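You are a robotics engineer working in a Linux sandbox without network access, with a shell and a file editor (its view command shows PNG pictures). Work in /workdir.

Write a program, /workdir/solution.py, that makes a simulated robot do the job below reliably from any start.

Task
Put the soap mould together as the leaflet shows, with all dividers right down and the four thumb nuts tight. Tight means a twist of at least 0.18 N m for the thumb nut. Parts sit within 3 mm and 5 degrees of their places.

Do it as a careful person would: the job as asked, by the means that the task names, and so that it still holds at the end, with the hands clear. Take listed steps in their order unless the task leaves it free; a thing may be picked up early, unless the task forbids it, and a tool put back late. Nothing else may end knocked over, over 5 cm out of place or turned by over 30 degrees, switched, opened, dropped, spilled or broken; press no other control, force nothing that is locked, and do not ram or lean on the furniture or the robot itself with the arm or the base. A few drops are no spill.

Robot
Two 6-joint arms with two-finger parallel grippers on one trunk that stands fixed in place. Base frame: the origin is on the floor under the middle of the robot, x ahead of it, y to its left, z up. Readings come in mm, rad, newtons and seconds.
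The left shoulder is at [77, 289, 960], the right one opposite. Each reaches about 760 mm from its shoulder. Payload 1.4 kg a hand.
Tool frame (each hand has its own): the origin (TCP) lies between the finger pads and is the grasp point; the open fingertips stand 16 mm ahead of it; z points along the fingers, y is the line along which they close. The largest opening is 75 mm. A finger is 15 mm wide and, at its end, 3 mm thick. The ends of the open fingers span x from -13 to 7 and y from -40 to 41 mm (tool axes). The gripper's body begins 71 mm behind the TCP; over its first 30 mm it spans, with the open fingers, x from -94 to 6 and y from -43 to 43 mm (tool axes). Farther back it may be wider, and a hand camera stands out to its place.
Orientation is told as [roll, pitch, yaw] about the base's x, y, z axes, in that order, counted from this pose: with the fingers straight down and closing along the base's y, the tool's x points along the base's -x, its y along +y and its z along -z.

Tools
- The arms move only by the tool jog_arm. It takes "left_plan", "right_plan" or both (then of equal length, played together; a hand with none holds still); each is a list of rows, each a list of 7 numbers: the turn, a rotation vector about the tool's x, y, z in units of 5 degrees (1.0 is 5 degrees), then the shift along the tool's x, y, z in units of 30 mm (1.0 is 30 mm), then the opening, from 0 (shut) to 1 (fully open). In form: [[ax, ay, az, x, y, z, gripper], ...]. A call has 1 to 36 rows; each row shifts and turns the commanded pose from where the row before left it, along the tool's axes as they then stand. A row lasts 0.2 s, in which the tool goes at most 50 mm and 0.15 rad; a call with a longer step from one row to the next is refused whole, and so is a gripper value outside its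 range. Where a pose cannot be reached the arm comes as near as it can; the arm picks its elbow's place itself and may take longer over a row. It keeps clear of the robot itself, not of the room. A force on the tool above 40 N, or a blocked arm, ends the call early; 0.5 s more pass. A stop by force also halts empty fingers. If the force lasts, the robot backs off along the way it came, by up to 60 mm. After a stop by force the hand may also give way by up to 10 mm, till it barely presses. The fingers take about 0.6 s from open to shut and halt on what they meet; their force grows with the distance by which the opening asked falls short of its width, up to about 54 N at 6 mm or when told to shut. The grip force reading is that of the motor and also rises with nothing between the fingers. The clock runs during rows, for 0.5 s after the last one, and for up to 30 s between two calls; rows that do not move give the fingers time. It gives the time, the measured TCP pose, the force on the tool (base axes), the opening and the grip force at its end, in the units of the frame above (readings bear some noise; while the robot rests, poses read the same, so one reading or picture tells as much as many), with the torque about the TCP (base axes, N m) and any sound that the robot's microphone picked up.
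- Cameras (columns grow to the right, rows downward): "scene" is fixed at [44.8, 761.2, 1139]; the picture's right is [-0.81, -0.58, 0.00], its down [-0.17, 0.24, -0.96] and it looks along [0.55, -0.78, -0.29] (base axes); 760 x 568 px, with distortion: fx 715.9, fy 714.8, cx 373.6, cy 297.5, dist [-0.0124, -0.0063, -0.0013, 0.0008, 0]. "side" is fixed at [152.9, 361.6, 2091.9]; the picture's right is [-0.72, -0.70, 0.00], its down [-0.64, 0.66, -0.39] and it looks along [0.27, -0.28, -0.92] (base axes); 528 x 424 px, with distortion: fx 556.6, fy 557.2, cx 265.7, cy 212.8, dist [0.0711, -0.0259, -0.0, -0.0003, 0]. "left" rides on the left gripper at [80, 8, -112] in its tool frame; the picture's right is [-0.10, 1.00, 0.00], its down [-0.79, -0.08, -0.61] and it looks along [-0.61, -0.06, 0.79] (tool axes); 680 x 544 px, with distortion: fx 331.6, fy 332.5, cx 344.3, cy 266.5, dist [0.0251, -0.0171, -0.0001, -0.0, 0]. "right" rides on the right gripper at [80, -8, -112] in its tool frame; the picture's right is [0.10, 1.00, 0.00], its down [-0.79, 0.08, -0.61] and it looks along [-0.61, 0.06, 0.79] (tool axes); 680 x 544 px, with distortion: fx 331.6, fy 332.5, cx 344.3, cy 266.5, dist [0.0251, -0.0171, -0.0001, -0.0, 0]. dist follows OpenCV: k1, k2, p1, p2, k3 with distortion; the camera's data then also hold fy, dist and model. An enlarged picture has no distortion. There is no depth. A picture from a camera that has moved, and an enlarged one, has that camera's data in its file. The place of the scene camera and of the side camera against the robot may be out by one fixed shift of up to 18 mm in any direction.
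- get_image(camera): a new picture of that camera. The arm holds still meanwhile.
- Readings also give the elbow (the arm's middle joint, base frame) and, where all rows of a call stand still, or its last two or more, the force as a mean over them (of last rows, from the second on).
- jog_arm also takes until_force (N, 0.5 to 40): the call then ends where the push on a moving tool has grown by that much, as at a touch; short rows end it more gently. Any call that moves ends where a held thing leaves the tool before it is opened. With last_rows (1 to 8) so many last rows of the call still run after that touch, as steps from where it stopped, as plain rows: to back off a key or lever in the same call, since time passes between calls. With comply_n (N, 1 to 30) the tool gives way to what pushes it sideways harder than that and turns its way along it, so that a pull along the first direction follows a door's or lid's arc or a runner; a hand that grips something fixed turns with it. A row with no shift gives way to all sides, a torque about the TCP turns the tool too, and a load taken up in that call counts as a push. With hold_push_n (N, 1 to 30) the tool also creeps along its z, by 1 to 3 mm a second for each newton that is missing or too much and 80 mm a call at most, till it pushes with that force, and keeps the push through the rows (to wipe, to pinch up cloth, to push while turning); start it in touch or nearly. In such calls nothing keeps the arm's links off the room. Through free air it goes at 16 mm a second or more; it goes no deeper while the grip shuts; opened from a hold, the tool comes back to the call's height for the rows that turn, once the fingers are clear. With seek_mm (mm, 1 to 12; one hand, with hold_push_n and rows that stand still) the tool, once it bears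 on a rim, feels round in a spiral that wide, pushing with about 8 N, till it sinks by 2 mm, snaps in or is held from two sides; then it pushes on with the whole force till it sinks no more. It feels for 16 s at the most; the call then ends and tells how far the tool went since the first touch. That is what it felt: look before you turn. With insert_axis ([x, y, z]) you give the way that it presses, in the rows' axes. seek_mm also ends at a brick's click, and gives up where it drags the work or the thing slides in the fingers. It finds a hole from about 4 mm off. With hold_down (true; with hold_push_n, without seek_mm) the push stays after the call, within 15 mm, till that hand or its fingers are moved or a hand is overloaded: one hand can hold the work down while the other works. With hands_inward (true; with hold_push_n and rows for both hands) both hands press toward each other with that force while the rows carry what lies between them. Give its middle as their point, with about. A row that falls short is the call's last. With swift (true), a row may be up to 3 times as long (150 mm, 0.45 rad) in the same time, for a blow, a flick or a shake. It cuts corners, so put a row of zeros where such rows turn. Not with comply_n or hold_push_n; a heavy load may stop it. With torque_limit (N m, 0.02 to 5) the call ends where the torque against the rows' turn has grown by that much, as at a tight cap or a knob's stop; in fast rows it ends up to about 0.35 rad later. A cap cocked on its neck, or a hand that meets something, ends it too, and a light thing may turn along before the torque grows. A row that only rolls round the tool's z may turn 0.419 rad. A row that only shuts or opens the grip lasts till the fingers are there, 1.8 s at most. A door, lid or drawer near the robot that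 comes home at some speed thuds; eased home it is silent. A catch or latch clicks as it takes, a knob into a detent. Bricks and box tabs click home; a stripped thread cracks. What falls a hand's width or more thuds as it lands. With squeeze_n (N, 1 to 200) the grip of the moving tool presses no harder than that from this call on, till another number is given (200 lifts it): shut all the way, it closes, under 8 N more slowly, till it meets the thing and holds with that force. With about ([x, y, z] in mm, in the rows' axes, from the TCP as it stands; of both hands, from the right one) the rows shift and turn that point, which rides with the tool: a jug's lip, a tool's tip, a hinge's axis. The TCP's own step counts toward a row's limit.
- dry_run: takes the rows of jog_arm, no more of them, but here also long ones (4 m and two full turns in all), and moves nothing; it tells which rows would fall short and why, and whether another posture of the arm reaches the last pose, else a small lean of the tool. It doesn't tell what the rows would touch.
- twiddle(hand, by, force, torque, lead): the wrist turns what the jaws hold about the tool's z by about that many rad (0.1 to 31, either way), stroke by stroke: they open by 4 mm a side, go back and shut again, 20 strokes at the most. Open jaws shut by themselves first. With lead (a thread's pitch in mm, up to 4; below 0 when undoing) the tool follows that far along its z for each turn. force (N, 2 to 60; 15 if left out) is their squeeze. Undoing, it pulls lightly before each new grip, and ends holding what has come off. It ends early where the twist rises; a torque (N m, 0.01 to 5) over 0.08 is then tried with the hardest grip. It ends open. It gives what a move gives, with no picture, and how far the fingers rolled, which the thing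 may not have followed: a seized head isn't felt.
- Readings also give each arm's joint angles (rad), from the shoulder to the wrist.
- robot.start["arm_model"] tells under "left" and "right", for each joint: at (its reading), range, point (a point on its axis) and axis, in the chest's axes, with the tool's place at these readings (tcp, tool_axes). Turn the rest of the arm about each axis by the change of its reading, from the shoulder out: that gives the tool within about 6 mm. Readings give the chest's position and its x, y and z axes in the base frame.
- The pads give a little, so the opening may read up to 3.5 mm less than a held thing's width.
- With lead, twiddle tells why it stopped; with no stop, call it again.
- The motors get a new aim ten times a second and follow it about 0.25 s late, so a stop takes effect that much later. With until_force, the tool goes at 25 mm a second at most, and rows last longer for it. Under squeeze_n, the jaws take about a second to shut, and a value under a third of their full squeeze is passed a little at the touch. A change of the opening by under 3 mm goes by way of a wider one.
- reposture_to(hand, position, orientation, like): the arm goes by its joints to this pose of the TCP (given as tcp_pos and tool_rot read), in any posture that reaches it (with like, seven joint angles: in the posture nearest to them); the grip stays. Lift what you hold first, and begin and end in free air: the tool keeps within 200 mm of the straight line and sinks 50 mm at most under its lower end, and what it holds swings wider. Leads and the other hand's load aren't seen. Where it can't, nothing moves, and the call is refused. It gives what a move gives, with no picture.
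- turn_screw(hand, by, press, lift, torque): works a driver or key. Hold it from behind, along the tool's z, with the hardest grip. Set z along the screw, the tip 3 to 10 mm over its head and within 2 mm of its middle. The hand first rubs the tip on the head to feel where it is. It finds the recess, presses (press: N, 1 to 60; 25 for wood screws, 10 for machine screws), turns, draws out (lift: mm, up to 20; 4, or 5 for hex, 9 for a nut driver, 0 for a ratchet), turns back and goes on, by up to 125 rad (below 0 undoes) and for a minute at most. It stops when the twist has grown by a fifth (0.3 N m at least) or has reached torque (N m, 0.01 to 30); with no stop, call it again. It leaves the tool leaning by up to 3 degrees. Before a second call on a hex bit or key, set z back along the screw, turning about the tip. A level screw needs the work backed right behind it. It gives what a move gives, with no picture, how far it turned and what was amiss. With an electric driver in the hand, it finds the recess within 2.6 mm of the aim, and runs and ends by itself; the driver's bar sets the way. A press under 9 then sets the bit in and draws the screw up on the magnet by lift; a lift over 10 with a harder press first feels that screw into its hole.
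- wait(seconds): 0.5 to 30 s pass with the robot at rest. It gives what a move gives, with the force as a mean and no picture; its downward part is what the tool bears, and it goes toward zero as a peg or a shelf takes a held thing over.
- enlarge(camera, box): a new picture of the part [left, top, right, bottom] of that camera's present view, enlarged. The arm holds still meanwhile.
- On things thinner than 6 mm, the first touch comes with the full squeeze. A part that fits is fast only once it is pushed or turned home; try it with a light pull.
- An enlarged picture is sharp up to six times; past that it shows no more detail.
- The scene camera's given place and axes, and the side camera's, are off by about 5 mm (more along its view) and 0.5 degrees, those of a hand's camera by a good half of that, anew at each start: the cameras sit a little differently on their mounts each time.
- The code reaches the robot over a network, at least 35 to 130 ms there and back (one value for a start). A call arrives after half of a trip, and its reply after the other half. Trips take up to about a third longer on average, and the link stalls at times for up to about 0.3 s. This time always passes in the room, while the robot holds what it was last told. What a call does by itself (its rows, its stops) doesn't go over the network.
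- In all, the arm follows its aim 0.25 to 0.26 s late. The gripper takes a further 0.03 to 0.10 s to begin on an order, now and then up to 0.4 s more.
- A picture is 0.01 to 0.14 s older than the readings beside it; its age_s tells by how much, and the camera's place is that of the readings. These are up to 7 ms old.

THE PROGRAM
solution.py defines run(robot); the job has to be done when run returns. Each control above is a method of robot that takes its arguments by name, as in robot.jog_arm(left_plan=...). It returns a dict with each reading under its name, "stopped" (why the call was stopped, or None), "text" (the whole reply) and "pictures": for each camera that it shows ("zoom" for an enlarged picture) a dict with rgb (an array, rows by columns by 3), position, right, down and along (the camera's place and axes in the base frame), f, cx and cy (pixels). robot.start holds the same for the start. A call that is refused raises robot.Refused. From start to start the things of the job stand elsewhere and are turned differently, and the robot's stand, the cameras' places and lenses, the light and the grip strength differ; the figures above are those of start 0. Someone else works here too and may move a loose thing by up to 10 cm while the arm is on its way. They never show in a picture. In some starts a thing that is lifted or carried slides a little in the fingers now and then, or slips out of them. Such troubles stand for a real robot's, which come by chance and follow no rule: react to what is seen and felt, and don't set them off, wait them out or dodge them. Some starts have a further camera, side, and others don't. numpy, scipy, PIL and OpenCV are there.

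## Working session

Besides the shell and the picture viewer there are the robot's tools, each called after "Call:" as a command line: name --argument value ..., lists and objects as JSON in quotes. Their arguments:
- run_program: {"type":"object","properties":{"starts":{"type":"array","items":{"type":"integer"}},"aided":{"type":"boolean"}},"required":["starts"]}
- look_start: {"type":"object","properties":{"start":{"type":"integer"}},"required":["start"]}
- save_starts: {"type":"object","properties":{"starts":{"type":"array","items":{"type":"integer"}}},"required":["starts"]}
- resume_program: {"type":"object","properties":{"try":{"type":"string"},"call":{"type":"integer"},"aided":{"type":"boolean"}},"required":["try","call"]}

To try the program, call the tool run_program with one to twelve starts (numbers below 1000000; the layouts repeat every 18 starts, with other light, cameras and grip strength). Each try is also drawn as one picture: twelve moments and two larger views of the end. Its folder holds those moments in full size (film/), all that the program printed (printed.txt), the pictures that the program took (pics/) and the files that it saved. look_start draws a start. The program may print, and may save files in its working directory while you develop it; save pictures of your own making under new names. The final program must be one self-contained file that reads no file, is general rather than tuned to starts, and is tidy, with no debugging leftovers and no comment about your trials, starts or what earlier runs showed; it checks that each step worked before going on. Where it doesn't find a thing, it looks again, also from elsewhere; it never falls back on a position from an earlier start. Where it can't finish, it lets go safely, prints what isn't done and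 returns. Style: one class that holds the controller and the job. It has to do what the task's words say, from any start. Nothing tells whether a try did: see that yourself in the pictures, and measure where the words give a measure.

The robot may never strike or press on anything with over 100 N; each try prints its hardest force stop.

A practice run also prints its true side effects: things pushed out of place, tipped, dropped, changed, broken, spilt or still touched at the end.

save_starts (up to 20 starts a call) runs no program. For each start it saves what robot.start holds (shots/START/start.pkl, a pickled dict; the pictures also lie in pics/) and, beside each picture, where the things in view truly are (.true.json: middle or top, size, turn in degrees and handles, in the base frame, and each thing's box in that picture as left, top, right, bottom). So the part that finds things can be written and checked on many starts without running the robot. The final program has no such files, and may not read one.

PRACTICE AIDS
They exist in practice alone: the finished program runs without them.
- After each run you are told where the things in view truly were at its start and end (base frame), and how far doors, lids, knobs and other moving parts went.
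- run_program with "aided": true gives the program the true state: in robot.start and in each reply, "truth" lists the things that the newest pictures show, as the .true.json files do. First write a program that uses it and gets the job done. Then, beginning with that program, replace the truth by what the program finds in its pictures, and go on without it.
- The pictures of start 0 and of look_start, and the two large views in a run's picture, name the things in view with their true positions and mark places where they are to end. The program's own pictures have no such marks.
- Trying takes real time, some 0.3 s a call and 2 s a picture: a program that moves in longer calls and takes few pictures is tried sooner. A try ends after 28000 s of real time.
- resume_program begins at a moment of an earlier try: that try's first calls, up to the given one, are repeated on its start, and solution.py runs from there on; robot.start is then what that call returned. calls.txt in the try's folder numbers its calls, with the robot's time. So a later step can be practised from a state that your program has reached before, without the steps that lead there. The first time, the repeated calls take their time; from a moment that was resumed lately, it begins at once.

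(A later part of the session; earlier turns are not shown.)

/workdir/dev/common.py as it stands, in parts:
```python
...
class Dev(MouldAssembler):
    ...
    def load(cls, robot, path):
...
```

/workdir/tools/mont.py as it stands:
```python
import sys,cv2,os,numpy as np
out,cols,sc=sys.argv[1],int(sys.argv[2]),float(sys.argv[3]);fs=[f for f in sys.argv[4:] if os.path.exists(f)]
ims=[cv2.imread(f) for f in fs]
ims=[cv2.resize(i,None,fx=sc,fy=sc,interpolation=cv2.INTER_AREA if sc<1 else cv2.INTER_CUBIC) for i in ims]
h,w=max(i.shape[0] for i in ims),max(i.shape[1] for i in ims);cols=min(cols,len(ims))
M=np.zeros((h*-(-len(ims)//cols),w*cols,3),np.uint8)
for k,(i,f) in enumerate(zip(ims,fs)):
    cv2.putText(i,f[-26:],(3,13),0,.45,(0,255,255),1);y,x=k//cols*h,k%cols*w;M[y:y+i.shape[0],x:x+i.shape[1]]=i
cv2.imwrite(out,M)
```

```bash
cd /workdir; python3 tools/mont.py v/m.jpg 2 1.0 start0/pics/000_scene.png start0/pics/000_side.png; python3 - <<'EOF'
import json,glob,numpy as np
for s in range(18):
    th={}
    for f in glob.glob(f'/workdir/shots/{s}/pics/*.true.json'):
        for t in json.load(open(f))['things']: th[(t['name'],tuple(t['centre']))]=t
    o=[]
    for k,t in sorted(th.items()):
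        if t['name'] in('thumb nut',): continue
        o.append('%s(%d,%d,%d;%d)'%(t['name'].replace('mould ','').replace(' divider','D')[:9],*t['centre'],t['yaw']))
    print(s,' '.join(o))
EOF
```

```text
0 longD(530,321,774;-89) base(584,27,779;-89) end(585,-238,766;-78) end(721,-286,765;-136) kit board(554,26,752;-89) side(590,322,766;-89) side(650,323,766;-89) shortD(451,265,774;-89) shortD(457,-215,774;-89)
1 longD(486,373,774;-90) base(477,75,779;-90) end(419,-387,764;67) end(694,-196,764;160) kit board(506,78,752;-90) side(546,373,766;-90) side(680,426,764;59) shortD(406,-162,774;-90) shortD(406,318,774;-90)
2 longD(486,273,774;-90) base(542,-7,779;93) end(549,-302,766;93) end(673,-305,765;33) kit board(506,-22,752;-90) side(546,273,766;-90) side(703,225,764;9) shortD(406,-262,774;-90) shortD(406,218,774;-90)
3 longD(531,335,774;-91) base(577,39,779;-91) end(583,-256,766;-91) end(678,-330,766;-72) kit board(547,39,752;-91) side(481,409,766;91) side(728,307,765;3) shortD(444,-199,774;-91) shortD(450,281,774;-91)
4 longD(472,266,774;-89) base(525,-29,779;-89) end(616,-288,766;-180) end(630,-426,766;61) kit board(495,-29,752;-89) side(532,266,766;-89) side(672,319,750;-108) shortD(393,210,774;-89) shortD(397,-270,774;-89)
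5 longD(486,323,774;-90) base(516,29,779;84) end(571,-323,766;87) end(630,-357,766;-96) kit board(506,28,752;-90) side(546,323,766;-90) side(606,323,766;-90) shortD(406,-212,774;-90) shortD(406,268,774;-90)
6 longD(438,365,774;-91) base(485,70,779;-91) end(491,-225,766;-91) end(631,-260,764;-132) kit board(455,70,752;-91) side(498,365,766;-91) side(618,424,765;-63) shortD(352,-169,774;-91) shortD(357,311,774;-91) soap leaf(712,70,873;-90)
7 longD(476,233,774;-89) base(531,-61,779;-89) end(545,-356,766;-89) end(608,-391,766;80) kit board(501,-61,752;-89) side(536,234,766;-89) side(619,310,766;-103) shortD(397,177,774;-89) shortD(404,-303,774;-89)
8 longD(486,373,774;-90) base(502,104,779;170) end(530,-408,760;158) end(531,-234,766;95) kit board(506,78,752;-90) side(546,373,766;-90) side(715,411,764;-139) shortD(406,-162,774;-90) shortD(406,318,774;-90)
9 longD(443,372,774;-90) base(493,77,779;-90) end(504,-218,766;-90) end(652,-196,764;-24) kit board(463,77,752;-90) side(302,291,760;-83) side(587,387,766;158) shortD(363,-163,774;-90) shortD(363,317,774;-90)
10 longD(425,373,774;-89) base(440,83,779;-91) end(436,-374,763;-5) end(554,-229,766;-141) kit board(449,79,752;-89) side(485,374,766;-89) side(545,375,766;-89) shortD(346,317,774;-89) shortD(353,-163,774;-89) soap leaf(717,78,873;-90)
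11 longD(493,291,774;-91) base(507,-30,779;0) end(552,-363,766;97) end(658,-348,765;-66) kit board(510,-4,752;-91) side(459,296,766;93) side(682,322,764;63) shortD(407,-243,774;-91) shortD(413,237,774;-91)
12 longD(436,273,774;-90) base(444,-31,779;178) end(351,-459,766;-124) end(593,-381,766;80) kit board(456,-22,752;-90) side(496,273,766;-90) side(685,331,763;-139) shortD(356,-262,774;-90) shortD(356,218,774;-90) soap leaf(720,-2,873;-92)
13 longD(528,300,774;-89) base(584,6,779;-89) end(423,-222,766;86) end(704,-343,766;-54) kit board(554,5,752;-89) side(504,305,766;-88) side(588,301,766;-89) shortD(449,243,774;-89) shortD(459,-237,774;-89)
14 longD(436,386,774;-90) base(487,91,779;-90) end(498,-204,766;-90) end(639,-238,764;129) kit board(457,91,752;-90) side(496,386,766;-90) side(556,386,766;-90) shortD(356,330,774;-90) shortD(358,-150,774;-90)
15 longD(524,381,774;-90) base(574,87,779;-90) end(476,-361,765;-89) end(629,-308,766;93) kit board(544,86,752;-90) side(584,382,766;-90) side(708,438,760;-88) shortD(444,-154,774;-90) shortD(444,326,774;-90)
16 longD(436,373,774;-90) base(486,78,779;-90) end(477,-393,764;-30) end(637,-190,764;160) kit board(456,78,752;-90) side(496,373,766;-90) side(650,408,764;-46) shortD(356,-162,774;-90) shortD(356,318,774;-90) soap leaf(725,86,873;-91)
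17 longD(486,373,774;-90) base(536,78,779;-90) end(546,-217,766;-90) end(626,-310,766;100) kit board(506,78,752;-90) side(350,322,760;-91) side(647,433,766;-140) shortD(406,-162,774;-90) shortD(406,318,774;-90)
```

View /workdir/v/m.jpg

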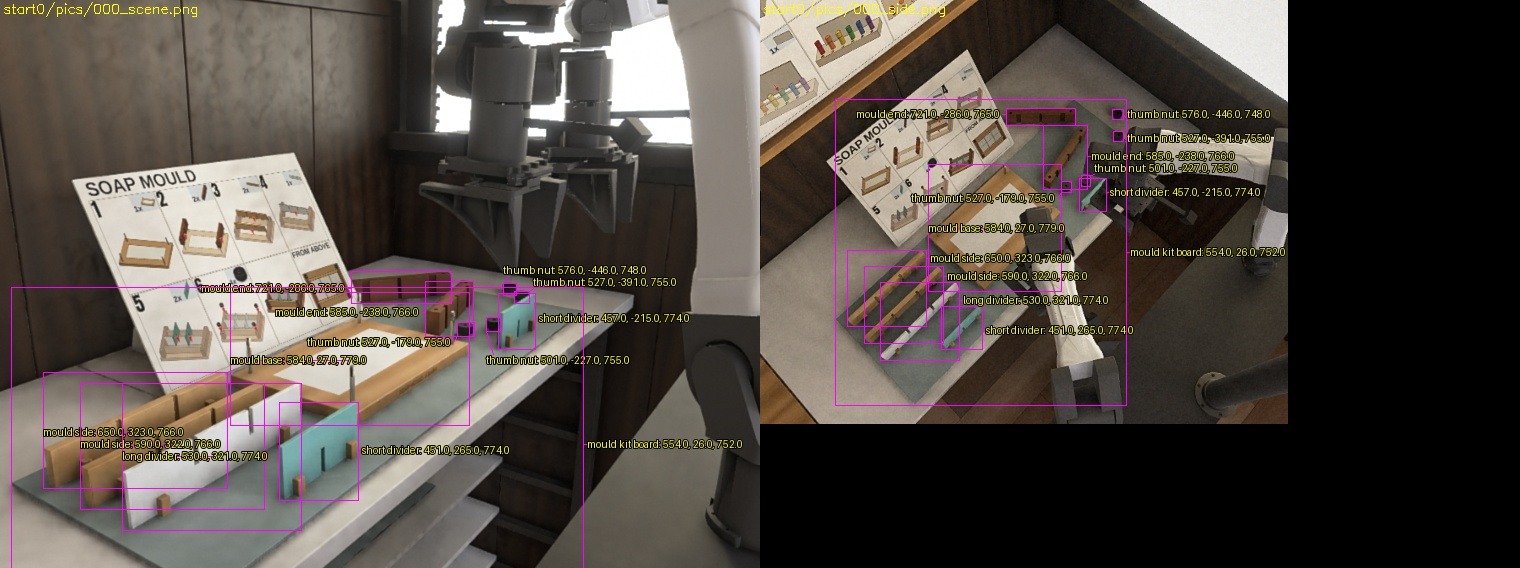

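```bash
cd /workdir; cat src/20_state* src/60_survey*
```

```text
class Setback(Exception):
    """A step that did not go as planned."""


class Stop(Setback):
    """A move that the robot ended early."""


class MouldAssembler:
    """The controller and the job."""

    def __init__(self, robot):
        self.robot = robot
        self.cov = np.zeros((0, 0))
        self.nodes, self.parts = [], []
        self.left, self.right = self.arms = [self.new_arm('left', 1), self.new_arm('right', -1)]
        self.read(robot.start)
        for arm in self.arms:
            arm.aim = arm.q
        self.ground = self.new_node('table', None, frame(PIVOT), [40, 40, 0.3, 5e-4, 5e-4, 0.1])
        self.board, self.base = self.new_part('board'), self.new_part('base')
        self.searches = self.drawings = 0
        self.misses = []
        self.kit = [self.new_part(kind) for kind, places in PLACES.items() for _ in places]

    # ------------------------------------------------------------------------ the estimate

    def new_node(self, name, parent, pose, spread, **more):
        """Adds something to the filter whose pose is kept relative to its parent."""
        at = slice(len(self.cov), len(self.cov) + len(spread))
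        self.cov = block_diag(self.cov, np.diag(np.square(spread)))
        self.nodes.append(Record(at=at, name=name, parent=parent, T=pose, **more))
        return self.nodes[-1]

    def new_arm(self, name, side):
        """An arm's errors: per joint an offset, sag, play and a passing wobble, and one shift."""
        start = self.robot.start
        tool = tool_pose(start[name + '_tcp_pos'], start[name + '_tool_rot'])
        spread = np.r_[[0.02] * 3, [0.05] * 3, [0.001, 0.003, 0.004, 0.004, 0.003, 0.001],
                       [0.002] * 6, WOBBLE, [10] * 3]
        arm = self.new_node(name, None, tool, spread, side=side, errors=np.zeros(27), q=None,
                            aim=None, opening=OPENING, slack=np.zeros(6), lag=LAG.copy(),
                            holding=None, anchored=False, tint=np.array([4.9, 0, -0.1]))
        arm.errors[7:10] = 0.001, 0.004, 0.004
        picture = start['pictures'][name]
        axes = np.array([picture['right'], picture['down'], picture['along']]).T
        mount = inverse(tool) @ frame(picture['position'], Rotation.from_matrix(axes).as_matrix())
        arm.camera = self.new_node(name + ' camera', arm, mount, [2] * 3 + [0.005] * 3,
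                                   focal=picture['f'], frame=np.array(picture['rgb'].shape[1::-1]),
                                   centre=np.array([picture['cx'], picture['cy']]), mount=mount[:3, 3])
        return arm

    def new_part(self, kind):
        self.parts.append(self.new_node(kind, self.ground, frame(), np.ones(6), shape=SHAPES[kind],
                                        known=False, doubted=False, place=None, done=False, evidence=0))
        return self.parts[-1]

    def read(self, reply):
        """Takes over the readings of a reply."""
        self.reply = reply
        for arm in self.arms:
            arm.width = reply[arm.name + '_gripper_width']
            arm.reading = tool_pose(reply[arm.name + '_tcp_pos'], reply[arm.name + '_tool_rot'])
            self.sense(arm, np.array(reply[arm.name + '_joint angles'])[JOINTS], arm.reading)

    def sense(self, arm, q, tool):
        """Sets an arm's joint readings from rough ones and the finer reading of its tool."""
        pose, points, axes = chain(arm.side, q)
        weights = np.r_[[7.0] * 3, [1000.0] * 3]
        rows = weights[:, None] * jacobian(points, axes, pose[:3, 3])
        miss = weights * (step_between(pose, tool).reshape(2, 3) @ pose[:3, :3].T).ravel()
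        q = q + np.linalg.solve(rows.T @ rows + np.eye(6) / 0.0015 ** 2, rows.T @ miss)
        if arm.q is not None:
            arm.slack = np.clip(arm.slack + (q - arm.q) / 0.003, -1, 1)
            self.age_wobble(arm, np.linalg.norm(q - arm.q))
        arm.q = q
        self.refresh(arm)

    def age_wobble(self, arm, travel):
        keep = np.exp(-travel / 0.5)
        at = np.arange(18, 24) + arm.at.start
        arm.errors[18:24] *= keep
        self.cov[at] *= keep
        self.cov[:, at] *= keep
        self.cov[at, at] += (1 - keep ** 2) * WOBBLE ** 2

    def bend(self, arm, q, slack):
        """The matrix that turns an arm's errors into what its joints truly are off by."""
        torques = gravity_torques(*chain(arm.side, q))
        return np.hstack([np.eye(6), np.diag(torques), np.diag(slack), np.eye(6), np.zeros((6, 3))])

    def refresh(self, arm):
        bend = self.bend(arm, arm.q, arm.slack)
        arm.true_q = arm.q + bend @ arm.errors
        pose, points, axes = chain(arm.side, arm.true_q)
        shift = arm.errors[24:]
        arm.T, arm.links = shifted(pose, shift), points + shift
        arm.twist = jacobian(arm.links, axes, PIVOT) @ bend
        arm.twist[:3, 24:] = np.eye(3)

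    def pose(self, node):
        return np.eye(4) if node is None else self.pose(node.parent) @ node.T

    def twist(self, node):
        """How the node's pose changes with the filter's state."""
        if node is None:
            return np.zeros((6, len(self.cov)))
        result = self.twist(node.parent)
        if node.at is not None:
            result[:, node.at] += node.twist if node in self.arms else twist_of_step(self.pose(node))
        return result

    def attach(self, node, parent, turned=np.eye(4)):
        """Lets the node ride with another parent from now on, perhaps with other axes."""
        pose = self.pose(node) @ turned
        change = np.eye(len(self.cov))
        change[node.at] = np.linalg.solve(twist_of_step(pose), self.twist(node) - self.twist(parent))
        self.cov = change @ self.cov @ change.T
        node.parent, node.T = parent, inverse(self.pose(parent)) @ pose

    def put(self, node, parent, pose, spread):
        """Forgets all about the node and starts over from this pose."""
        self.cov[node.at] = 0
        self.cov[:, node.at] = 0
        node.parent, node.T = parent, inverse(self.pose(parent)) @ pose
        self.loosen(node, spread)

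    def loosen(self, node, spread):
        self.cov[node.at, node.at] += np.diag(np.square(spread))

    def snapshot(self):
        return self.cov.copy(), [(node, node.errors if node in self.arms else node.T)
                                 for node in self.nodes]

    def restore(self, snapshot, change=None):
        """Returns to a snapshot, with its state changed by the given vector."""
        self.cov = snapshot[0].copy()
        change = np.zeros(len(self.cov)) if change is None else change
        for node, value in snapshot[1]:
            if node in self.arms:
                node.errors = value + change[node.at]
                self.refresh(node)
            else:
                node.T = stepped(value, change[node.at])

    def impose(self, node, reference, wanted, spread):
        """Tells the filter that the node lies at this pose on the reference, within the spread."""
        pose = self.pose(node)
        rows = np.linalg.solve(twist_of_step(pose), self.twist(node) - self.twist(reference))
        gain = self.cov @ rows.T @ np.linalg.inv(rows @ self.cov @ rows.T + np.diag(np.square(spread)))
        self.restore(self.snapshot(), gain @ step_between(pose, self.pose(reference) @ wanted))
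        self.cov -= gain @ rows @ self.cov

    def relative(self, node, reference):
        return inverse(self.pose(reference)) @ self.pose(node)

    # ------------------------------------------------------------------------ looking

    def look(self, arm, points=None, parts=None):
        """Takes a picture and refines the estimate by it."""
        view = self.photograph(arm, points)
        self.interpret([view], parts)
        return view

    def interpret(self, views, parts=None):
        """Fits the parts to views of one moment; notes in each how well it bears each part out."""
        for view in views:
            self.note_tint(view)
        parts, before = [part for part in parts or self.parts if part.known], self.snapshot()

        def attempt(fitted, shaken=(), slid=None, slide=None):
            self.restore(before)
            for node in shaken:
                self.shake(node)
            if slid:
                slid.T = stepped(slid.T, slide)
                self.loosen(slid, [1.5, 0, 1.5, 0, 0.03, 0])
            found = self.fit(views, fitted)
            seen = {part: self.agreement(found, part) for part in fitted}
            each = [{part: self.agreement([edges for edges in found if edges.view is view], part)
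                     for part in fitted} for view in views]
            return Record(total=sum((share - 0.45) * count for share, count in seen.values()), seen=seen,
                          each=each, state=self.snapshot(), how=(shaken, slid, slide))

        def better(old, new, doubtful):
            margin = 0.06 * min(old.seen[part][1] for part in doubtful) + 0.02 * abs(old.total)
            return new if new.total > old.total + margin else old

        best = attempt(parts)
        poor = [part for part, (share, count) in best.seen.items() if share < 0.72 and count > 20]
        if poor:
            loose = [part for part in poor if not part.done and part.parent not in self.arms]
            best = better(best, attempt(parts, [*loose, self.ground, *[view.arm for view in views]]), poor)
        for index, view in enumerate(views):
            held = self.other(view.arm).holding
            if held in parts and best.each[index][held][0] < 0.72:
                self.restore(best.state)
                slides = [np.r_[x, 0, z, 0, tilt, 0] for x, z, tilt in [*SLIDES, (self.best_shift(held, views), 0, 0)]]
                best = better(best, max((attempt(parts, best.how[0], held, slide) for slide in slides),
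                                        key=lambda each: each.total), [held])
        self.restore(best.state)
        sound = [part for part, (share, count) in best.seen.items() if share > 0.45 or count < 12]
        if len(sound) < len(parts):
            attempt(sound, *best.how)
        for part, (share, count) in best.seen.items():
            part.doubted = share < 0.35 and count > 40 or part.doubted and (share < 0.8 or count < 20)
        for view, seen in zip(views, best.each):
            for part, (share, _) in seen.items():
                if part in self.kit and part.name != 'nut' and part.parent is not self.base and share > 0.7:
                    self.weigh_flip(view, part)
        for view, view.seen in zip(views, best.each):
            self.note('look', view.arm, view, best.how)

    def best_shift(self, part, views):
        """How far a bar has to be shifted along its length for its ends and grooves to fit the views."""
        pose, scores = part.T, {0: 0}
        for shift in np.arange(-110, 111, 1.25) if part.name != 'nut' else []:
            part.T = pose @ frame(shift * X)
            found = [edges for view in views if (edges := self.edges_in(view, part, self.solids()))]
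            for edges in found:
                self.trace(edges, 2.5)
            scores[shift] = sum(edges.trust @ (self.marks(edges) - 0.45) for edges in found)
        part.T = pose
        return max(scores, key=scores.get)

    def shake(self, node):
        """Allows for a larger error than usual."""
        if node in self.arms:
            self.loosen(node, np.r_[np.zeros(18), 3 * WOBBLE, np.zeros(3)])
        else:
            self.loosen(node, [4, 4, 3, 0.04, 0.04, 0.03] if node in self.kit else [4, 4, 0, 0, 0, 0.015])
        if node in self.kit:
            self.settle(node)

    def survey(self, outlooks):
        """Looks over the table with both hands and searches for all that isn't known."""
        views = []
        for index in outlooks:
            for arm in self.arms:
                arm.opening = 0
            self.travel_both({arm: OUTLOOKS[index] for arm in self.arms})
            for arm in self.arms:
                if arm.anchored and self.base.known:
                    views.append(self.keep(self.look(arm)))
                else:
                    view = self.photograph(arm)
                    arm.anchored |= self.find_base(view)
                    views += [self.keep(view)] if arm.anchored else []
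            if len(views) > 3 and self.base.known and not self.board.known:
                self.find_board(views)
                for view in views:
                    self.note_tint(view)
        for part in sorted(self.kit, key=lambda part: SEARCH_ORDER.index(part.name)):
            if not part.known and self.board.known:
                self.find_part(part, views)
        self.drop_views()
        return views

    def park(self, *arms):
        self.travel_both({arm: PARKED[arm.name] for arm in arms if abs(arm.q - PARKED[arm.name]).max() > 0.1})
```

```bash
cd /workdir; cat src/40_finding*
```

```text
    # ------------------------------------------------------------------------ finding

    def floor(self, points, below=None):
        """The height of the table, the board or the base under each point."""
        points = np.atleast_2d(points)
        heights = np.full(len(points), TABLE)
        for part in (self.board, self.base):
            if part is below:
                break
            if part.known:
                pose = self.pose(part)
                local = (points[:, :2] - pose[:2, 3]) @ pose[:2, :2]
                heights[np.all(abs(local) < part.shape.size[:2] / 2, 1)] = pose[2, 3]
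        return heights

    @staticmethod
    def chance(view, colour):
        """Each pixel's chance of showing a class of colour."""
        if view.chances is None:
            features = colour_features(view.smooth) - view.tint.astype(np.float32)
            alike = np.stack([likeness(features, k) ** 1.5 for k in range(CLASSES.index('brass'))])
            view.chances = (255 * alike / (alike.sum(0) + 0.01)).astype(np.uint8)
        return view.chances[CLASSES.index(colour)] / np.float32(255)

    def plan_of(self, views, images, height):
        """The mean of the views' images on a level plane, seen from above, without known parts."""
        total, seen = np.zeros((2, *PLAN_CELLS), np.float32)
        for view, image in zip(views, images):
            blocked = view.blocked.copy()
            self.paint(blocked, view, [carry(self.pose(part), part.shape.corners)
                                       for part in self.kit
                                       if part.known and (self.base.known or part.parent is not self.base)])
            to_camera = inverse(self.pose(view.node))
            plane = np.c_[CELL * to_camera[:3, 1], CELL * to_camera[:3, 0],
                          carry(to_camera, [*PLAN_CORNER, height])]
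            lens = np.array([[view.focal, 0, view.centre[0]], [0, view.focal, view.centre[1]], Z])
            free = (blocked == 0).astype(np.float32)
            warped = cv2.warpPerspective(np.dstack([image * free, free]), lens @ plane, PLAN_CELLS[::-1],
                                         flags=cv2.INTER_LINEAR | cv2.WARP_INVERSE_MAP)
            x, y = np.ogrid[:PLAN_CELLS[0], :PLAN_CELLS[1]]
            depth = plane[2, 0] * y + plane[2, 1] * x + plane[2, 2]
            weight = (depth > 30) * np.minimum(1, (300 / np.maximum(depth, 1)) ** 2)
            total += warped[..., 0] * weight
            seen += warped[..., 1] * weight
        return total / (seen + 0.05)

    def guess_base(self, view):
        """Where a view most likely shows a pale sheet in a frame of pine."""
        features = colour_features(view.smooth) - view.tint.astype(np.float32)
        warmth = np.clip((features[..., 1] - features[..., 2] - 0.25) / 0.2, 0, 1)
        pine, pale = (self.plan_of([view], [tone * np.clip((features[..., 0] - least) / 0.4, 0, 1)],
                                   BOARD + PLATE) for tone, least in ((warmth, -0.6), (1 - warmth, 0)))

        def rate(angle):
            sheet, plate, around = (footprint(*size, angle, 76)
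                                    for size in ((218, 107), (280, 200), (320, 240)))
            border = correlate(pine - pale, plate - sheet) - correlate(pine, around - plate)
            return np.minimum(border, 1.5 * correlate(pale - pine, sheet))

        _, x, y, angle = peaks(rate, np.radians(np.arange(0, 180, 5)), 1, (1, 1))[0]
        angle = heading(self.pose(self.base)) + wrapped(angle - heading(self.pose(self.base)), np.pi)
        return frame((x, y, BOARD + PLATE), turn(Z, angle))

    def find_base(self, view):
        """Anchors a view on the base, however far the wrist is off; tells whether that worked."""
        base, arm, before, tint, trials = self.base, view.arm, self.snapshot(), view.tint, []
        mould = [base] + [part for part in self.kit if part.parent is base]
        for tilt in itertools.product((0,) if arm.anchored else (0, -0.06, 0.06), repeat=2):
            guess = np.zeros(len(self.cov))
            guess[arm.at][3:5] = tilt
            self.restore(before, guess)
            view.tint, known = tint, base.known
            pose = self.guess_base(view)
            if not known:
                self.put(base, self.ground, pose, [2, 2, 0.3, 0.001, 0.001, 0.02])
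            self.impose(base, view.node, inverse(self.pose(view.node)) @ pose, [7, 7, 30, 0.2, 0.2, 0.05])
            base.known = True
            self.note_tint(view)
            share, count = self.agreement(self.fit([view], mould, 0.8), base)
            trials.append((share * min(1, count / (150 if len(mould) == 1 else 60)), self.snapshot(), view.tint))
            base.known = known
            if trials[-1][0] > 0.85:
                break
        share, after, found_tint = max(trials, key=lambda trial: trial[0])
        found = share > 0.72
        self.restore(after if found else before)
        view.tint = arm.tint = found_tint if found else tint
        base.known |= found
        return found

    def find_board(self, views):
        """Finds the board by its rim; that also tells the arms' errors far from the base."""
        grey, pale = (self.plan_of(views, [self.chance(view, name) for view in views],
                                   BOARD) for name in ('board', 'table'))

        def rate(angle):
            inner, board, around = (footprint(860 + rim, 280 + rim, angle, 196) for rim in (-50, 0, 50))
            return correlate(grey - pale, board - inner) + correlate(pale - grey, around - board)

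        _, x, y, angle = peaks(rate, np.radians(np.arange(-98, -81, 1.0)), 1, (1, 1))[0]
        before = self.snapshot()
        self.put(self.board, self.ground, frame((x, y, BOARD), turn(Z, angle)),
                 [6, 4, 0.3, 0.001, 0.001, 0.01])
        found = self.fit(views, [self.board, self.base])
        self.board.known = self.agreement(found, self.board)[0] > 0.5
        if not self.board.known:
            self.restore(before)

    def unexplained(self, view, colour):
        """Each pixel's chance of showing something of this colour other than the base."""
        if colour == 'black':  # shade is as dark as a nut, so go by the contrast with what is around
            if view.specks is None:
                features = colour_features(view.smooth) - view.tint.astype(np.float32)
                size = int(view.focal / 6)
                depth = cv2.morphologyEx(features[..., 0].copy(), cv2.MORPH_BLACKHAT, np.ones((size, size)))
                warmth = features[..., 1] - features[..., 2]
                knob, hub = (0.55 - warmth) / 0.15, cv2.dilate((warmth - 1.1) / 0.2, np.ones((5, 5)))
                view.specks = np.clip((depth - 0.3) / 0.3, 0, 1) * np.clip(np.maximum(knob, hub), 0, 1)
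            return view.specks
        covered = np.zeros_like(view.blocked)
        if colour in ('pine', 'white'):
            self.paint(covered, view, [carry(self.pose(self.base), self.base.shape.corners)])
        return self.chance(view, colour) * (1 - np.float32(0.6) * covered)

    def guesses(self, kind, views):
        """Likely places of parts of a kind, best first, each with the poses that it may stand for."""
        shape, found = SHAPES[kind], []
        images = [self.unexplained(view, shape.colour) for view in views]
        cells = PLAN_CORNER + CELL * np.moveaxis(np.indices(PLAN_CELLS), 0, -1)
        board = self.pose(self.board)
        right, back = np.moveaxis((cells - board[:2, 3]) @ board[:2, :2], -1, 0)
        on_table = (right < WALL - 15) & (-160 < back) & (back < np.where(abs(right) < 225, 160, 290))
        if kind == 'nut' and any(part.done for part in self.kit):  # the mould is dark inside
            base = self.pose(self.base)
            on_table &= np.any(abs((cells - base[:2, 3]) @ base[:2, :2]) > (132, 70), -1)
        for lying in (0, 1) if kind != 'nut' else (0,):
            length, width, height = shape.size[[0, 1 + lying, 2 - lying]]
            low, high = (self.plan_of(views, images, BOARD - 3 + share * height)
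                         for share in (0.4, 0.85))
            solid = np.sqrt(low * high)

            def rate(angle):
                body, near, around = (footprint(length + rim, width + more * rim, angle, int(length / 2 / CELL) + 22)
                                      for rim, more in ((-2, 0.5), (6, 3), (24, 1.5)))
                return on_table * (correlate(solid, body) - correlate(solid, np.maximum(around - near, 0)))

            angles = np.radians(np.arange(0, 180, 2.5 if kind != 'nut' else 180))
            for score, x, y, angle in peaks(rate, angles, 4, (length, width + 24)):
                found.append((score - 0.1 * lying, resting(kind, x, y, self.floor([x, y])[0], angle, lying)))
        return sorted(found, key=lambda guess: -guess[0])

    def merit(self, found, part):
        """How well the pictures bear a part out, by its edges and by its colour within and around."""
        inside, outside = [], []
        for edges in found:
            if edges.part is part:
                image = self.unexplained(edges.view, part.shape.colour)
                own = edges.bold & (edges.colours == CLASSES.index(part.shape.colour))
                mask = np.zeros_like(edges.view.blocked)
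                self.paint(mask, edges.view, [carry(self.pose(part), part.shape.corners)])
                spots = edges.spots[own] + 4 * edges.normals[own]
                if own.any():
                    beyond = sample(mask, spots[None])[0] == 0
                    outside += list(sample(image, spots[None])[0][beyond])
                    inside += list(sample(image, (edges.spots - 2.5 * edges.normals)[None, own])[0])
        share, count = self.agreement(found, part)
        return (share + np.mean(inside) - np.mean(outside or [0])) / 2 if count > 15 and inside else 0

    def in_rack(self, part):
        """The pose on the board that a rack allows a bar which stands in it, or None."""
        pose, (length, width, height) = self.relative(part, self.board), part.shape.size
        for along, across, spacing, thickness in RACKS if self.board.known else []:
            off = abs(pose[:3, 3] - (along, across, height / 2))
            if round(width) == thickness and np.all(off < (spacing + length / 2, 7, 12)) and np.all(
                    abs(np.diag(pose)) > (0.99, 0.9, 0.9, 0)):
                return frame((pose[0, 3], across, height / 2), np.diag(np.sign(np.diag(pose)[:3])))
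        return None

    def settle(self, part):
        """Tells the filter what a rack does to a bar."""
        if part.parent is self.ground and (pose := self.in_rack(part)) is not None:
            self.impose(part, self.board, pose, [99, 0.7, 0.5, 0.025, 0.004, 0.005])

    def restart(self, part, pose):
        """Lets a part's estimate begin anew from a rough pose."""
        spread = [3, 3, 3, 0.15, 0.15, 0.001] if part.name == 'nut' else [5, 3, 3, 0.12, 0.03, 0.025]
        self.put(part, self.ground, pose, spread)
        self.settle(part)

    def trial(self, part, views, pose):
        """Fits the part from this pose without keeping anything; gives the merit and the pose."""
        before, parent = self.snapshot(), part.parent
        self.restart(part, pose)
        solids = self.solids(part)
        shown = [(self.edges_in(view, part, solids), view) for view in views]
        shown = [(len(edges.spots) * np.ptp(edges.spots, axis=0).max(), view)
                 for edges, view in shown if edges is not None]
        found = self.fit([view for _, view in sorted(shown, key=lambda pair: -pair[0])[:3]], [part])
        merit, fitted, part.parent = self.merit(found, part), part.T, parent
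        self.restore(before)
        return Record(merit=merit, pose=self.pose(self.ground) @ fitted)

    def free_racks(self, shape):
        """The poses of a bar of this shape, either way up, in the racks that suit it and seem empty."""
        length, width, height = shape.size
        taken = [pose[1::-1, 3] for part in self.kit if part.known and (pose := self.in_rack(part)) is not None]
        for along, across, spacing, thickness in RACKS:
            if round(width) == thickness and 2 < length / spacing < 3 and not any(
                    y == across and x * along > 0 for y, x in taken):
                pose = self.pose(self.board) @ frame((along, across, height / 2))
                yield from (pose, pose @ shape.flip)

    def find_part(self, part, views):
        """Searches the views for a part whose place isn't known."""
        trials = [self.trial(part, views, pose) for pose in self.free_racks(part.shape)]
        self.note('racks', part, np.array([trial.merit for trial in trials]))
        for index, (score, poses) in enumerate(self.guesses(part.name, views)[:4]):
            if score > 0.12 and all(trial.merit < (0.72 if index else 0.85) for trial in trials):
                trials += [self.trial(part, views, pose) for pose in poses[:2]]
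                if score > 0.4 and all(trial.merit < 0.8 for trial in trials):
                    trials += [self.trial(part, views, pose) for pose in poses[2:]]
                self.note('trials', part, score, poses[0][:2, 3], np.array([trial.merit for trial in trials[-len(poses):]]))
        best = max(trials, key=lambda trial: trial.merit, default=None)
        if best and best.merit > (0.58 if part.name == 'nut' else 0.48):
            self.restart(part, best.pose)
            part.known, part.evidence = True, 0
            part.doubted = part.name == 'nut' and best.merit < 0.7
            self.note('found', part, round(best.merit, 2))
            for view in views:
                share = self.agreement(self.fit([view], [part]), part)[0]
                if min(share, best.merit) > 0.65 and part.name != 'nut':
                    self.weigh_flip(view, part)
```

```bash
cd /workdir; cat tools/ed.py; grep -n "self.board" src/30* src/86* src/87* | cut -c1-170; sed -n '/def fit/,/def agreement/p' src/30_vision.py; grep -n "squeeze" src/*.py | cut -c1-160
```

```text
def sub(f,a,b,c=1):
    import glob
    f=glob.glob('/workdir/src/'+f+'*')[0];s=open(f).read();assert s.count(a)>=1,(f,a[:60]);open(f,'w').write(s.replace(a,b) if c==0 else s.replace(a,b,c))
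def between(f,a,b,new):
    import glob
    f=glob.glob('/workdir/src/'+f+'*')[0];s=open(f).read();i=s.index(a);j=s.index(b,i) if b else len(s);open(f,'w').write(s[:i]+new+s[j:])
src/30_vision.py:196:        if self.board.known:
src/30_vision.py:197:            grid = carry(self.pose(self.board), np.mgrid[-420:421:12, -130:131:12, 0:1].reshape(3, -1).T)
    def fit(self, views, parts, narrowing=0.6):
        """Refines the whole estimate by the parts' edges in the views; returns those edges."""
        start, total = self.snapshot(), np.zeros(len(self.cov))
        pairs = [(view, part, None) for view in views for part in parts]
        while True:
            solids, found = self.solids(*parts), []
            for view, part, width in pairs:
                edges = self.edges_in(view, part, solids)
                if edges is not None:
                    width = width or np.clip(2 * self.doubt(edges) + TUNE.extra * view.focal / 300, 2.5, 24)
                    self.trace(edges, width)
                    edges.chain = self.twist(part) - self.twist(view.node)
                    found.append(edges)
            for _ in range(2):
                information, pull = np.zeros_like(self.cov), np.zeros(len(total))
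                for edges in found:
                    evidence = self.evidence(edges)
                    information += edges.chain.T @ evidence[:6, :6] @ edges.chain
                    pull += edges.chain.T @ evidence[:6, 6]
                spread = np.linalg.solve(np.eye(len(total)) + self.cov @ information, self.cov)
                total = spread @ (pull + information @ total)
                self.restore(start, total)
            if all(edges.width <= TUNE.final for edges in found):
                break
            pairs = [(edges.view, edges.part, max(TUNE.final, narrowing * edges.width)) for edges in found]
        self.cov = (spread + spread.T) / 2
        return found

    def marks(self, edges):
        """How well the picture confirms each sample, from 0 to 1."""
        miss = self.misfit(edges, edges.lines)[0] / (0.8 + edges.view.focal / 700)
        return (np.exp(-0.5 * miss ** 2) * np.minimum(1, 2.5 * edges.strength)
                * np.minimum(1, 0.3 + 4 * edges.alike))

    def agreement(self, found, part):
src/50_motion.py:112:    def grip(self, arm, opening, squeeze=None):
src/50_motion.py:115:        for _ in range(5 if squeeze and squeeze < 8 else 1):  # a light squeeze shuts slowly
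src/50_motion.py:117:            self.send({arm: [aim] * 2}, **({'squeeze_n': squeeze} if squeeze else {}))
src/70_base.py:69:        self.send({arm: [arm.aim] * 2 for arm in self.arms}, squeeze_n=18)
src/85_handling.py:72:    def grasp(self, take, goal, squeeze=200):
src/85_handling.py:85:        self.grip(arm, 0, squeeze)
src/87_nuts.py:64:                self.swing(arm, nut, hold, first, last, sunk, squeeze_n=22, torque_limit=torque,
src/87_nuts.py:83:            self.swing(arm, nut, hold, angle - 0.06 * step, angle - 0.06 * (step + 1), 0, 0.025, squeeze_n=200)
```

```bash
cd /workdir; for r in 024_start54 024_start56 024_start67 024_start69 024_start71; do echo == $r; grep -n -B9 "does not get to" runs/$r/log.txt | grep -v saved | cut -c1-150 | head -24; done
```

```text
== 024_start54
105-47 112.6 plan end right False 6.0 1.6 [-36.   0.   7.] 0.8377580409572782
106-48 118.8   go l 21 [-3  6 -5  4 -4 -4] [-437 -244  138  299  226   84] [ 0.2  0.5 -0.3]
107-49 123.7   go r 20 [ 2  3  1 -1 -6 -1] [-219  186 -123 -202 -239 -431] [-0.6  2.3 -2. ]
108-50 123.7 look right ba 0.87/61 lo 0.35/14
109-51 126.7   go r 8 [-2  4 -4 10 -2 -3] [  5  22 -19  -3   1   5] [-1.6 -0.8 -2.3]
110-52 128.3   go r 4 [-4  0 -7 -1 -8  1] [-2 -8  9  3 -2 -3] [ 1.9 -1.6  2.9]
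111-53 130.8   go r 8 [1 0 2 9 0 4] [  3  19 -24  -1   1   6] [-2.4  1.1 -1.8]
112-54 132.5   go r 4 [-5  2 -7 -1 -7  3] [-2 -9  9  2 -1 -2] [ 1.3 -2.1  1.5]
113-55 135.1   go r 9 [ 1 -8 17  7  0  6] [  4  26 -32  -2   1   8] [-4.8  1.3 -2.1]
114:55 135.1 SETBACK the hand does not get to the end
--
167-93 225.8 plan side left True 4.8 3.2 [56.  0.  7.] -0.20943951023931956
168-94 233.2   go r 22 [-2 -8  4 -4 -1  5] [-377 -124 -133  610  132  -20] [-0.3  0.1  0.7]
169-95 238.2   go l 20 [ 5  6 -9 11  0  3] [-242  196 -191   10 -123  310] [-0.3 -3.1 -0.8]
170-96 238.2 look left 
171-97 240.7   go l 7 [ 2  9 -3 11 -2  1] [  3  18  -5 -10   1   5] [-2.8 -2.3 -3.9]
172-98 242.2   go l 3 [ 2 12 -9 10  1 -3] [-1 -6 -2 14  0 -2] [-1.3 -1.4 -3.6]
173-99 244.7   go l 8 [ 2  1 -3 10  2  3] [ 2 15 -3 -9  0  1] [-1.4 -1.3 -0.3]
174-100 246.1   go l 3 [ 2 12 -3  6 -1  1] [-1 -8 -3 13  0 -1] [-1.9 -2.2 -5.1]
175-101 248.6   go l 8 [ 2 -6 -3 -8  1  2] [  2  15  -1 -10   0   3] [3.4 0.3 3.9]
176:101 248.6 SETBACK the hand does not get to the side
== 024_start56
207-140 306.9   go r 28 [  0   6 -10  -2  -7   1] [ 270  253  222 -900 -488   36] [1.7 1.2 1.2]
208-141 306.9 look right si 0.81/60 SHAKEN table right
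209-147 313.5 look left si 0.83/73
211-148 319.5   go r 26 [ 33  29  -2 -58   2 -11] [  29   67   -4 -150   24   82] [-6.4 11.5 -3.4]
212-149 320.9   go r 3 [-3  8 -3 11  0  3] [ -4  -1   9 -10 -12  -9] [ 0.4 -1.3 -3.7]
213-150 323.0   go r 7 [ 35  15 -10 -17  21 -31] [ 15  14 -16  -1  18   9] [-2.6 12.  -1.8]
214-151 324.4   go r 3 [  1   6 -15  12   2   0] [ -2  -3   7   1  -7 -13] [ 2.7  1.5 -0.4]
215-152 326.8   go r 8 [ 39  16 -11 -53   9 -31] [ 14  10 -16  -1  15   6] [-2.9 14.5  3.2]
216:152 326.8 SETBACK the hand does not get to the side
--
222-159 350.1   go r 30 [-19  -7 -22   8  -7   5] [ 247  296  230 -945 -430 -152] [ 9.9 -3.6  8.2]
223-160 350.1 look right si 0.91/47 SLID [0.  0.  0.  0.  0.1 0. ]
224-161 350.1 look left si 0.78/69
226-162 358.6   go r 34 [ 13  39 -17  22 -15 -52] [   9  112  -40 -210  -10  115] [ -3.3   5.1 -14.7]
227-163 360.1   go r 4 [-4  3 -5 56 20 -3] [ -5   3   3   3  -9 -10] [ 2.8 -2.4 -8.8]
228-164 362.5   go r 8 [ 14  17  -8  45 -40 -25] [ 12   8 -14  19  21   2] [-10.9   5.7 -11.8]
229-165 364.1   go r 4 [-3 11 -5 23  7 27] [ -4  -1   4   7 -13  -6] [ 0.1 -1.4 -7.5]
230-166 366.2   go r 7 [ 19  13   1  15 -22 -12] [ 16  10 -17  12  21  13] [-10.5   6.6  -7.7]
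231:166 366.2 SETBACK the hand does not get to the side
== 024_start67
110-49 119.6 plan end right True 2.5 3.5 [18.  0.  7.] -0.8377580409572782
111-50 125.7   go l 20 [-2 -4  9 -3  3 -2] [-391 -193   90  280  197   70] [-1.6  0.4 -1.4]
112-51 130.4   go r 15 [ 7  2 -6 -4  9  0] [ -88  228  -79 -233  120  117] [2.  3.2 1.9]
113-52 130.4 look right 
114-53 133.7   go r 8 [  0   3 -15   1   4   2] [ -6  19 -17  -8   1  -7] [ 3.1 -0.1  3.3]
115-54 135.4   go r 4 [-3  5  3 -5 -3 -4] [ 3 -8  6  2  2  3] [-0.6 -1.5 -3.9]
116-55 137.8   go r 8 [-1  2  1  5 -1 -5] [ -5  20 -19  -3  -4  -7] [-1.6 -0.9 -1.9]
117-56 139.5   go r 4 [ -1  17 -18   0   0   0] [ 2 -8  8  2  1  2] [ 2.4 -0.4 -3.6]
118-57 142.3   go r 10 [ 0  0  1 13  3  0] [ -5  27 -29  -1  -2  -6] [-2.8 -0.4 -1.3]
119:57 142.3 SETBACK the hand does not get to the end
== 024_start69
76-28 77.3   go r 23 [-1 -6  4 -1  0  0] [-353  262 -316   24   80  704] [-0.2 -0.8  1.7]
77-29 77.3 look right  SHAKEN board end end nut nut table right
78-30 79.3   go r 4 [ 1  0 -8  7  6  5] [-2  3 -5  2  3 -1] [ 0.7 -0.4  1.9]
79-31 79.3 look right 
80-32 81.6   go r 7 [-1  1 -2 -6  3  1] [ -2  17  -7 -11   2  -2] [ 1.8 -1.   0.6]
81-33 83.2   go r 4 [-2 -1 -5  2 -7 -5] [ 1 -6  0  4  1  1] [ 0.8 -0.2  2. ]
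82-34 85.3   go r 6 [ 3 -6 11  3  1  1] [-1  9 -3 -9 -2 -3] [-3.   1.8 -0.8]
83-35 86.7   go r 3 [-2  4  3  1 -5 -3] [  1 -10   3  10   1   2] [-1.6 -0.  -3.2]
84-36 88.8   go r 7 [  1  11 -29   9   4   0] [ -1  16  -1 -14  -3  -3] [4.7 0.  2.9]
85:36 88.8 SETBACK the hand does not get to the end
== 024_start71
113-53 125.0 plan end right False 4.6 3.5 [18. -0. -7.] -0.20943951023931956
114-54 132.1   go l 24 [-4  4 -8  0  0 -2] [-429   28 -273  595  175  -69] [1.3 1.8 0.9]
115-55 138.1   go r 25 [ 0  6 -5  7  0  3] [-163  226 -234  -14   35 -915] [-1.2 -0.  -2.2]
116-56 138.1 look right 
117-57 141.0   go r 9 [-1  6 -8 16  1  3] [ -5  22  -5 -10   1  -1] [-2.5 -1.2 -1.5]
118-58 142.4   go r 3 [  0  19 -10   6   3   2] [ 2 -9  0 13  1  3] [-1.5 -0.7 -7.5]
119-59 145.1   go r 9 [  4  -6   6 -14   2  -1] [ -1  26 -10 -10   0  -1] [2.4 2.4 2.3]
120-60 146.7   go r 4 [ -2  12 -13   5  -1  -2] [ 1 -7  2  3  1  1] [ 1.  -0.7 -2.7]
121-61 149.2   go r 8 [ 2 -4 -3 -6 -1 -5] [-1 17 -8 -8 -1 -3] [3.1 1.5 3.6]
122:61 149.2 SETBACK the hand does not get to the end
```

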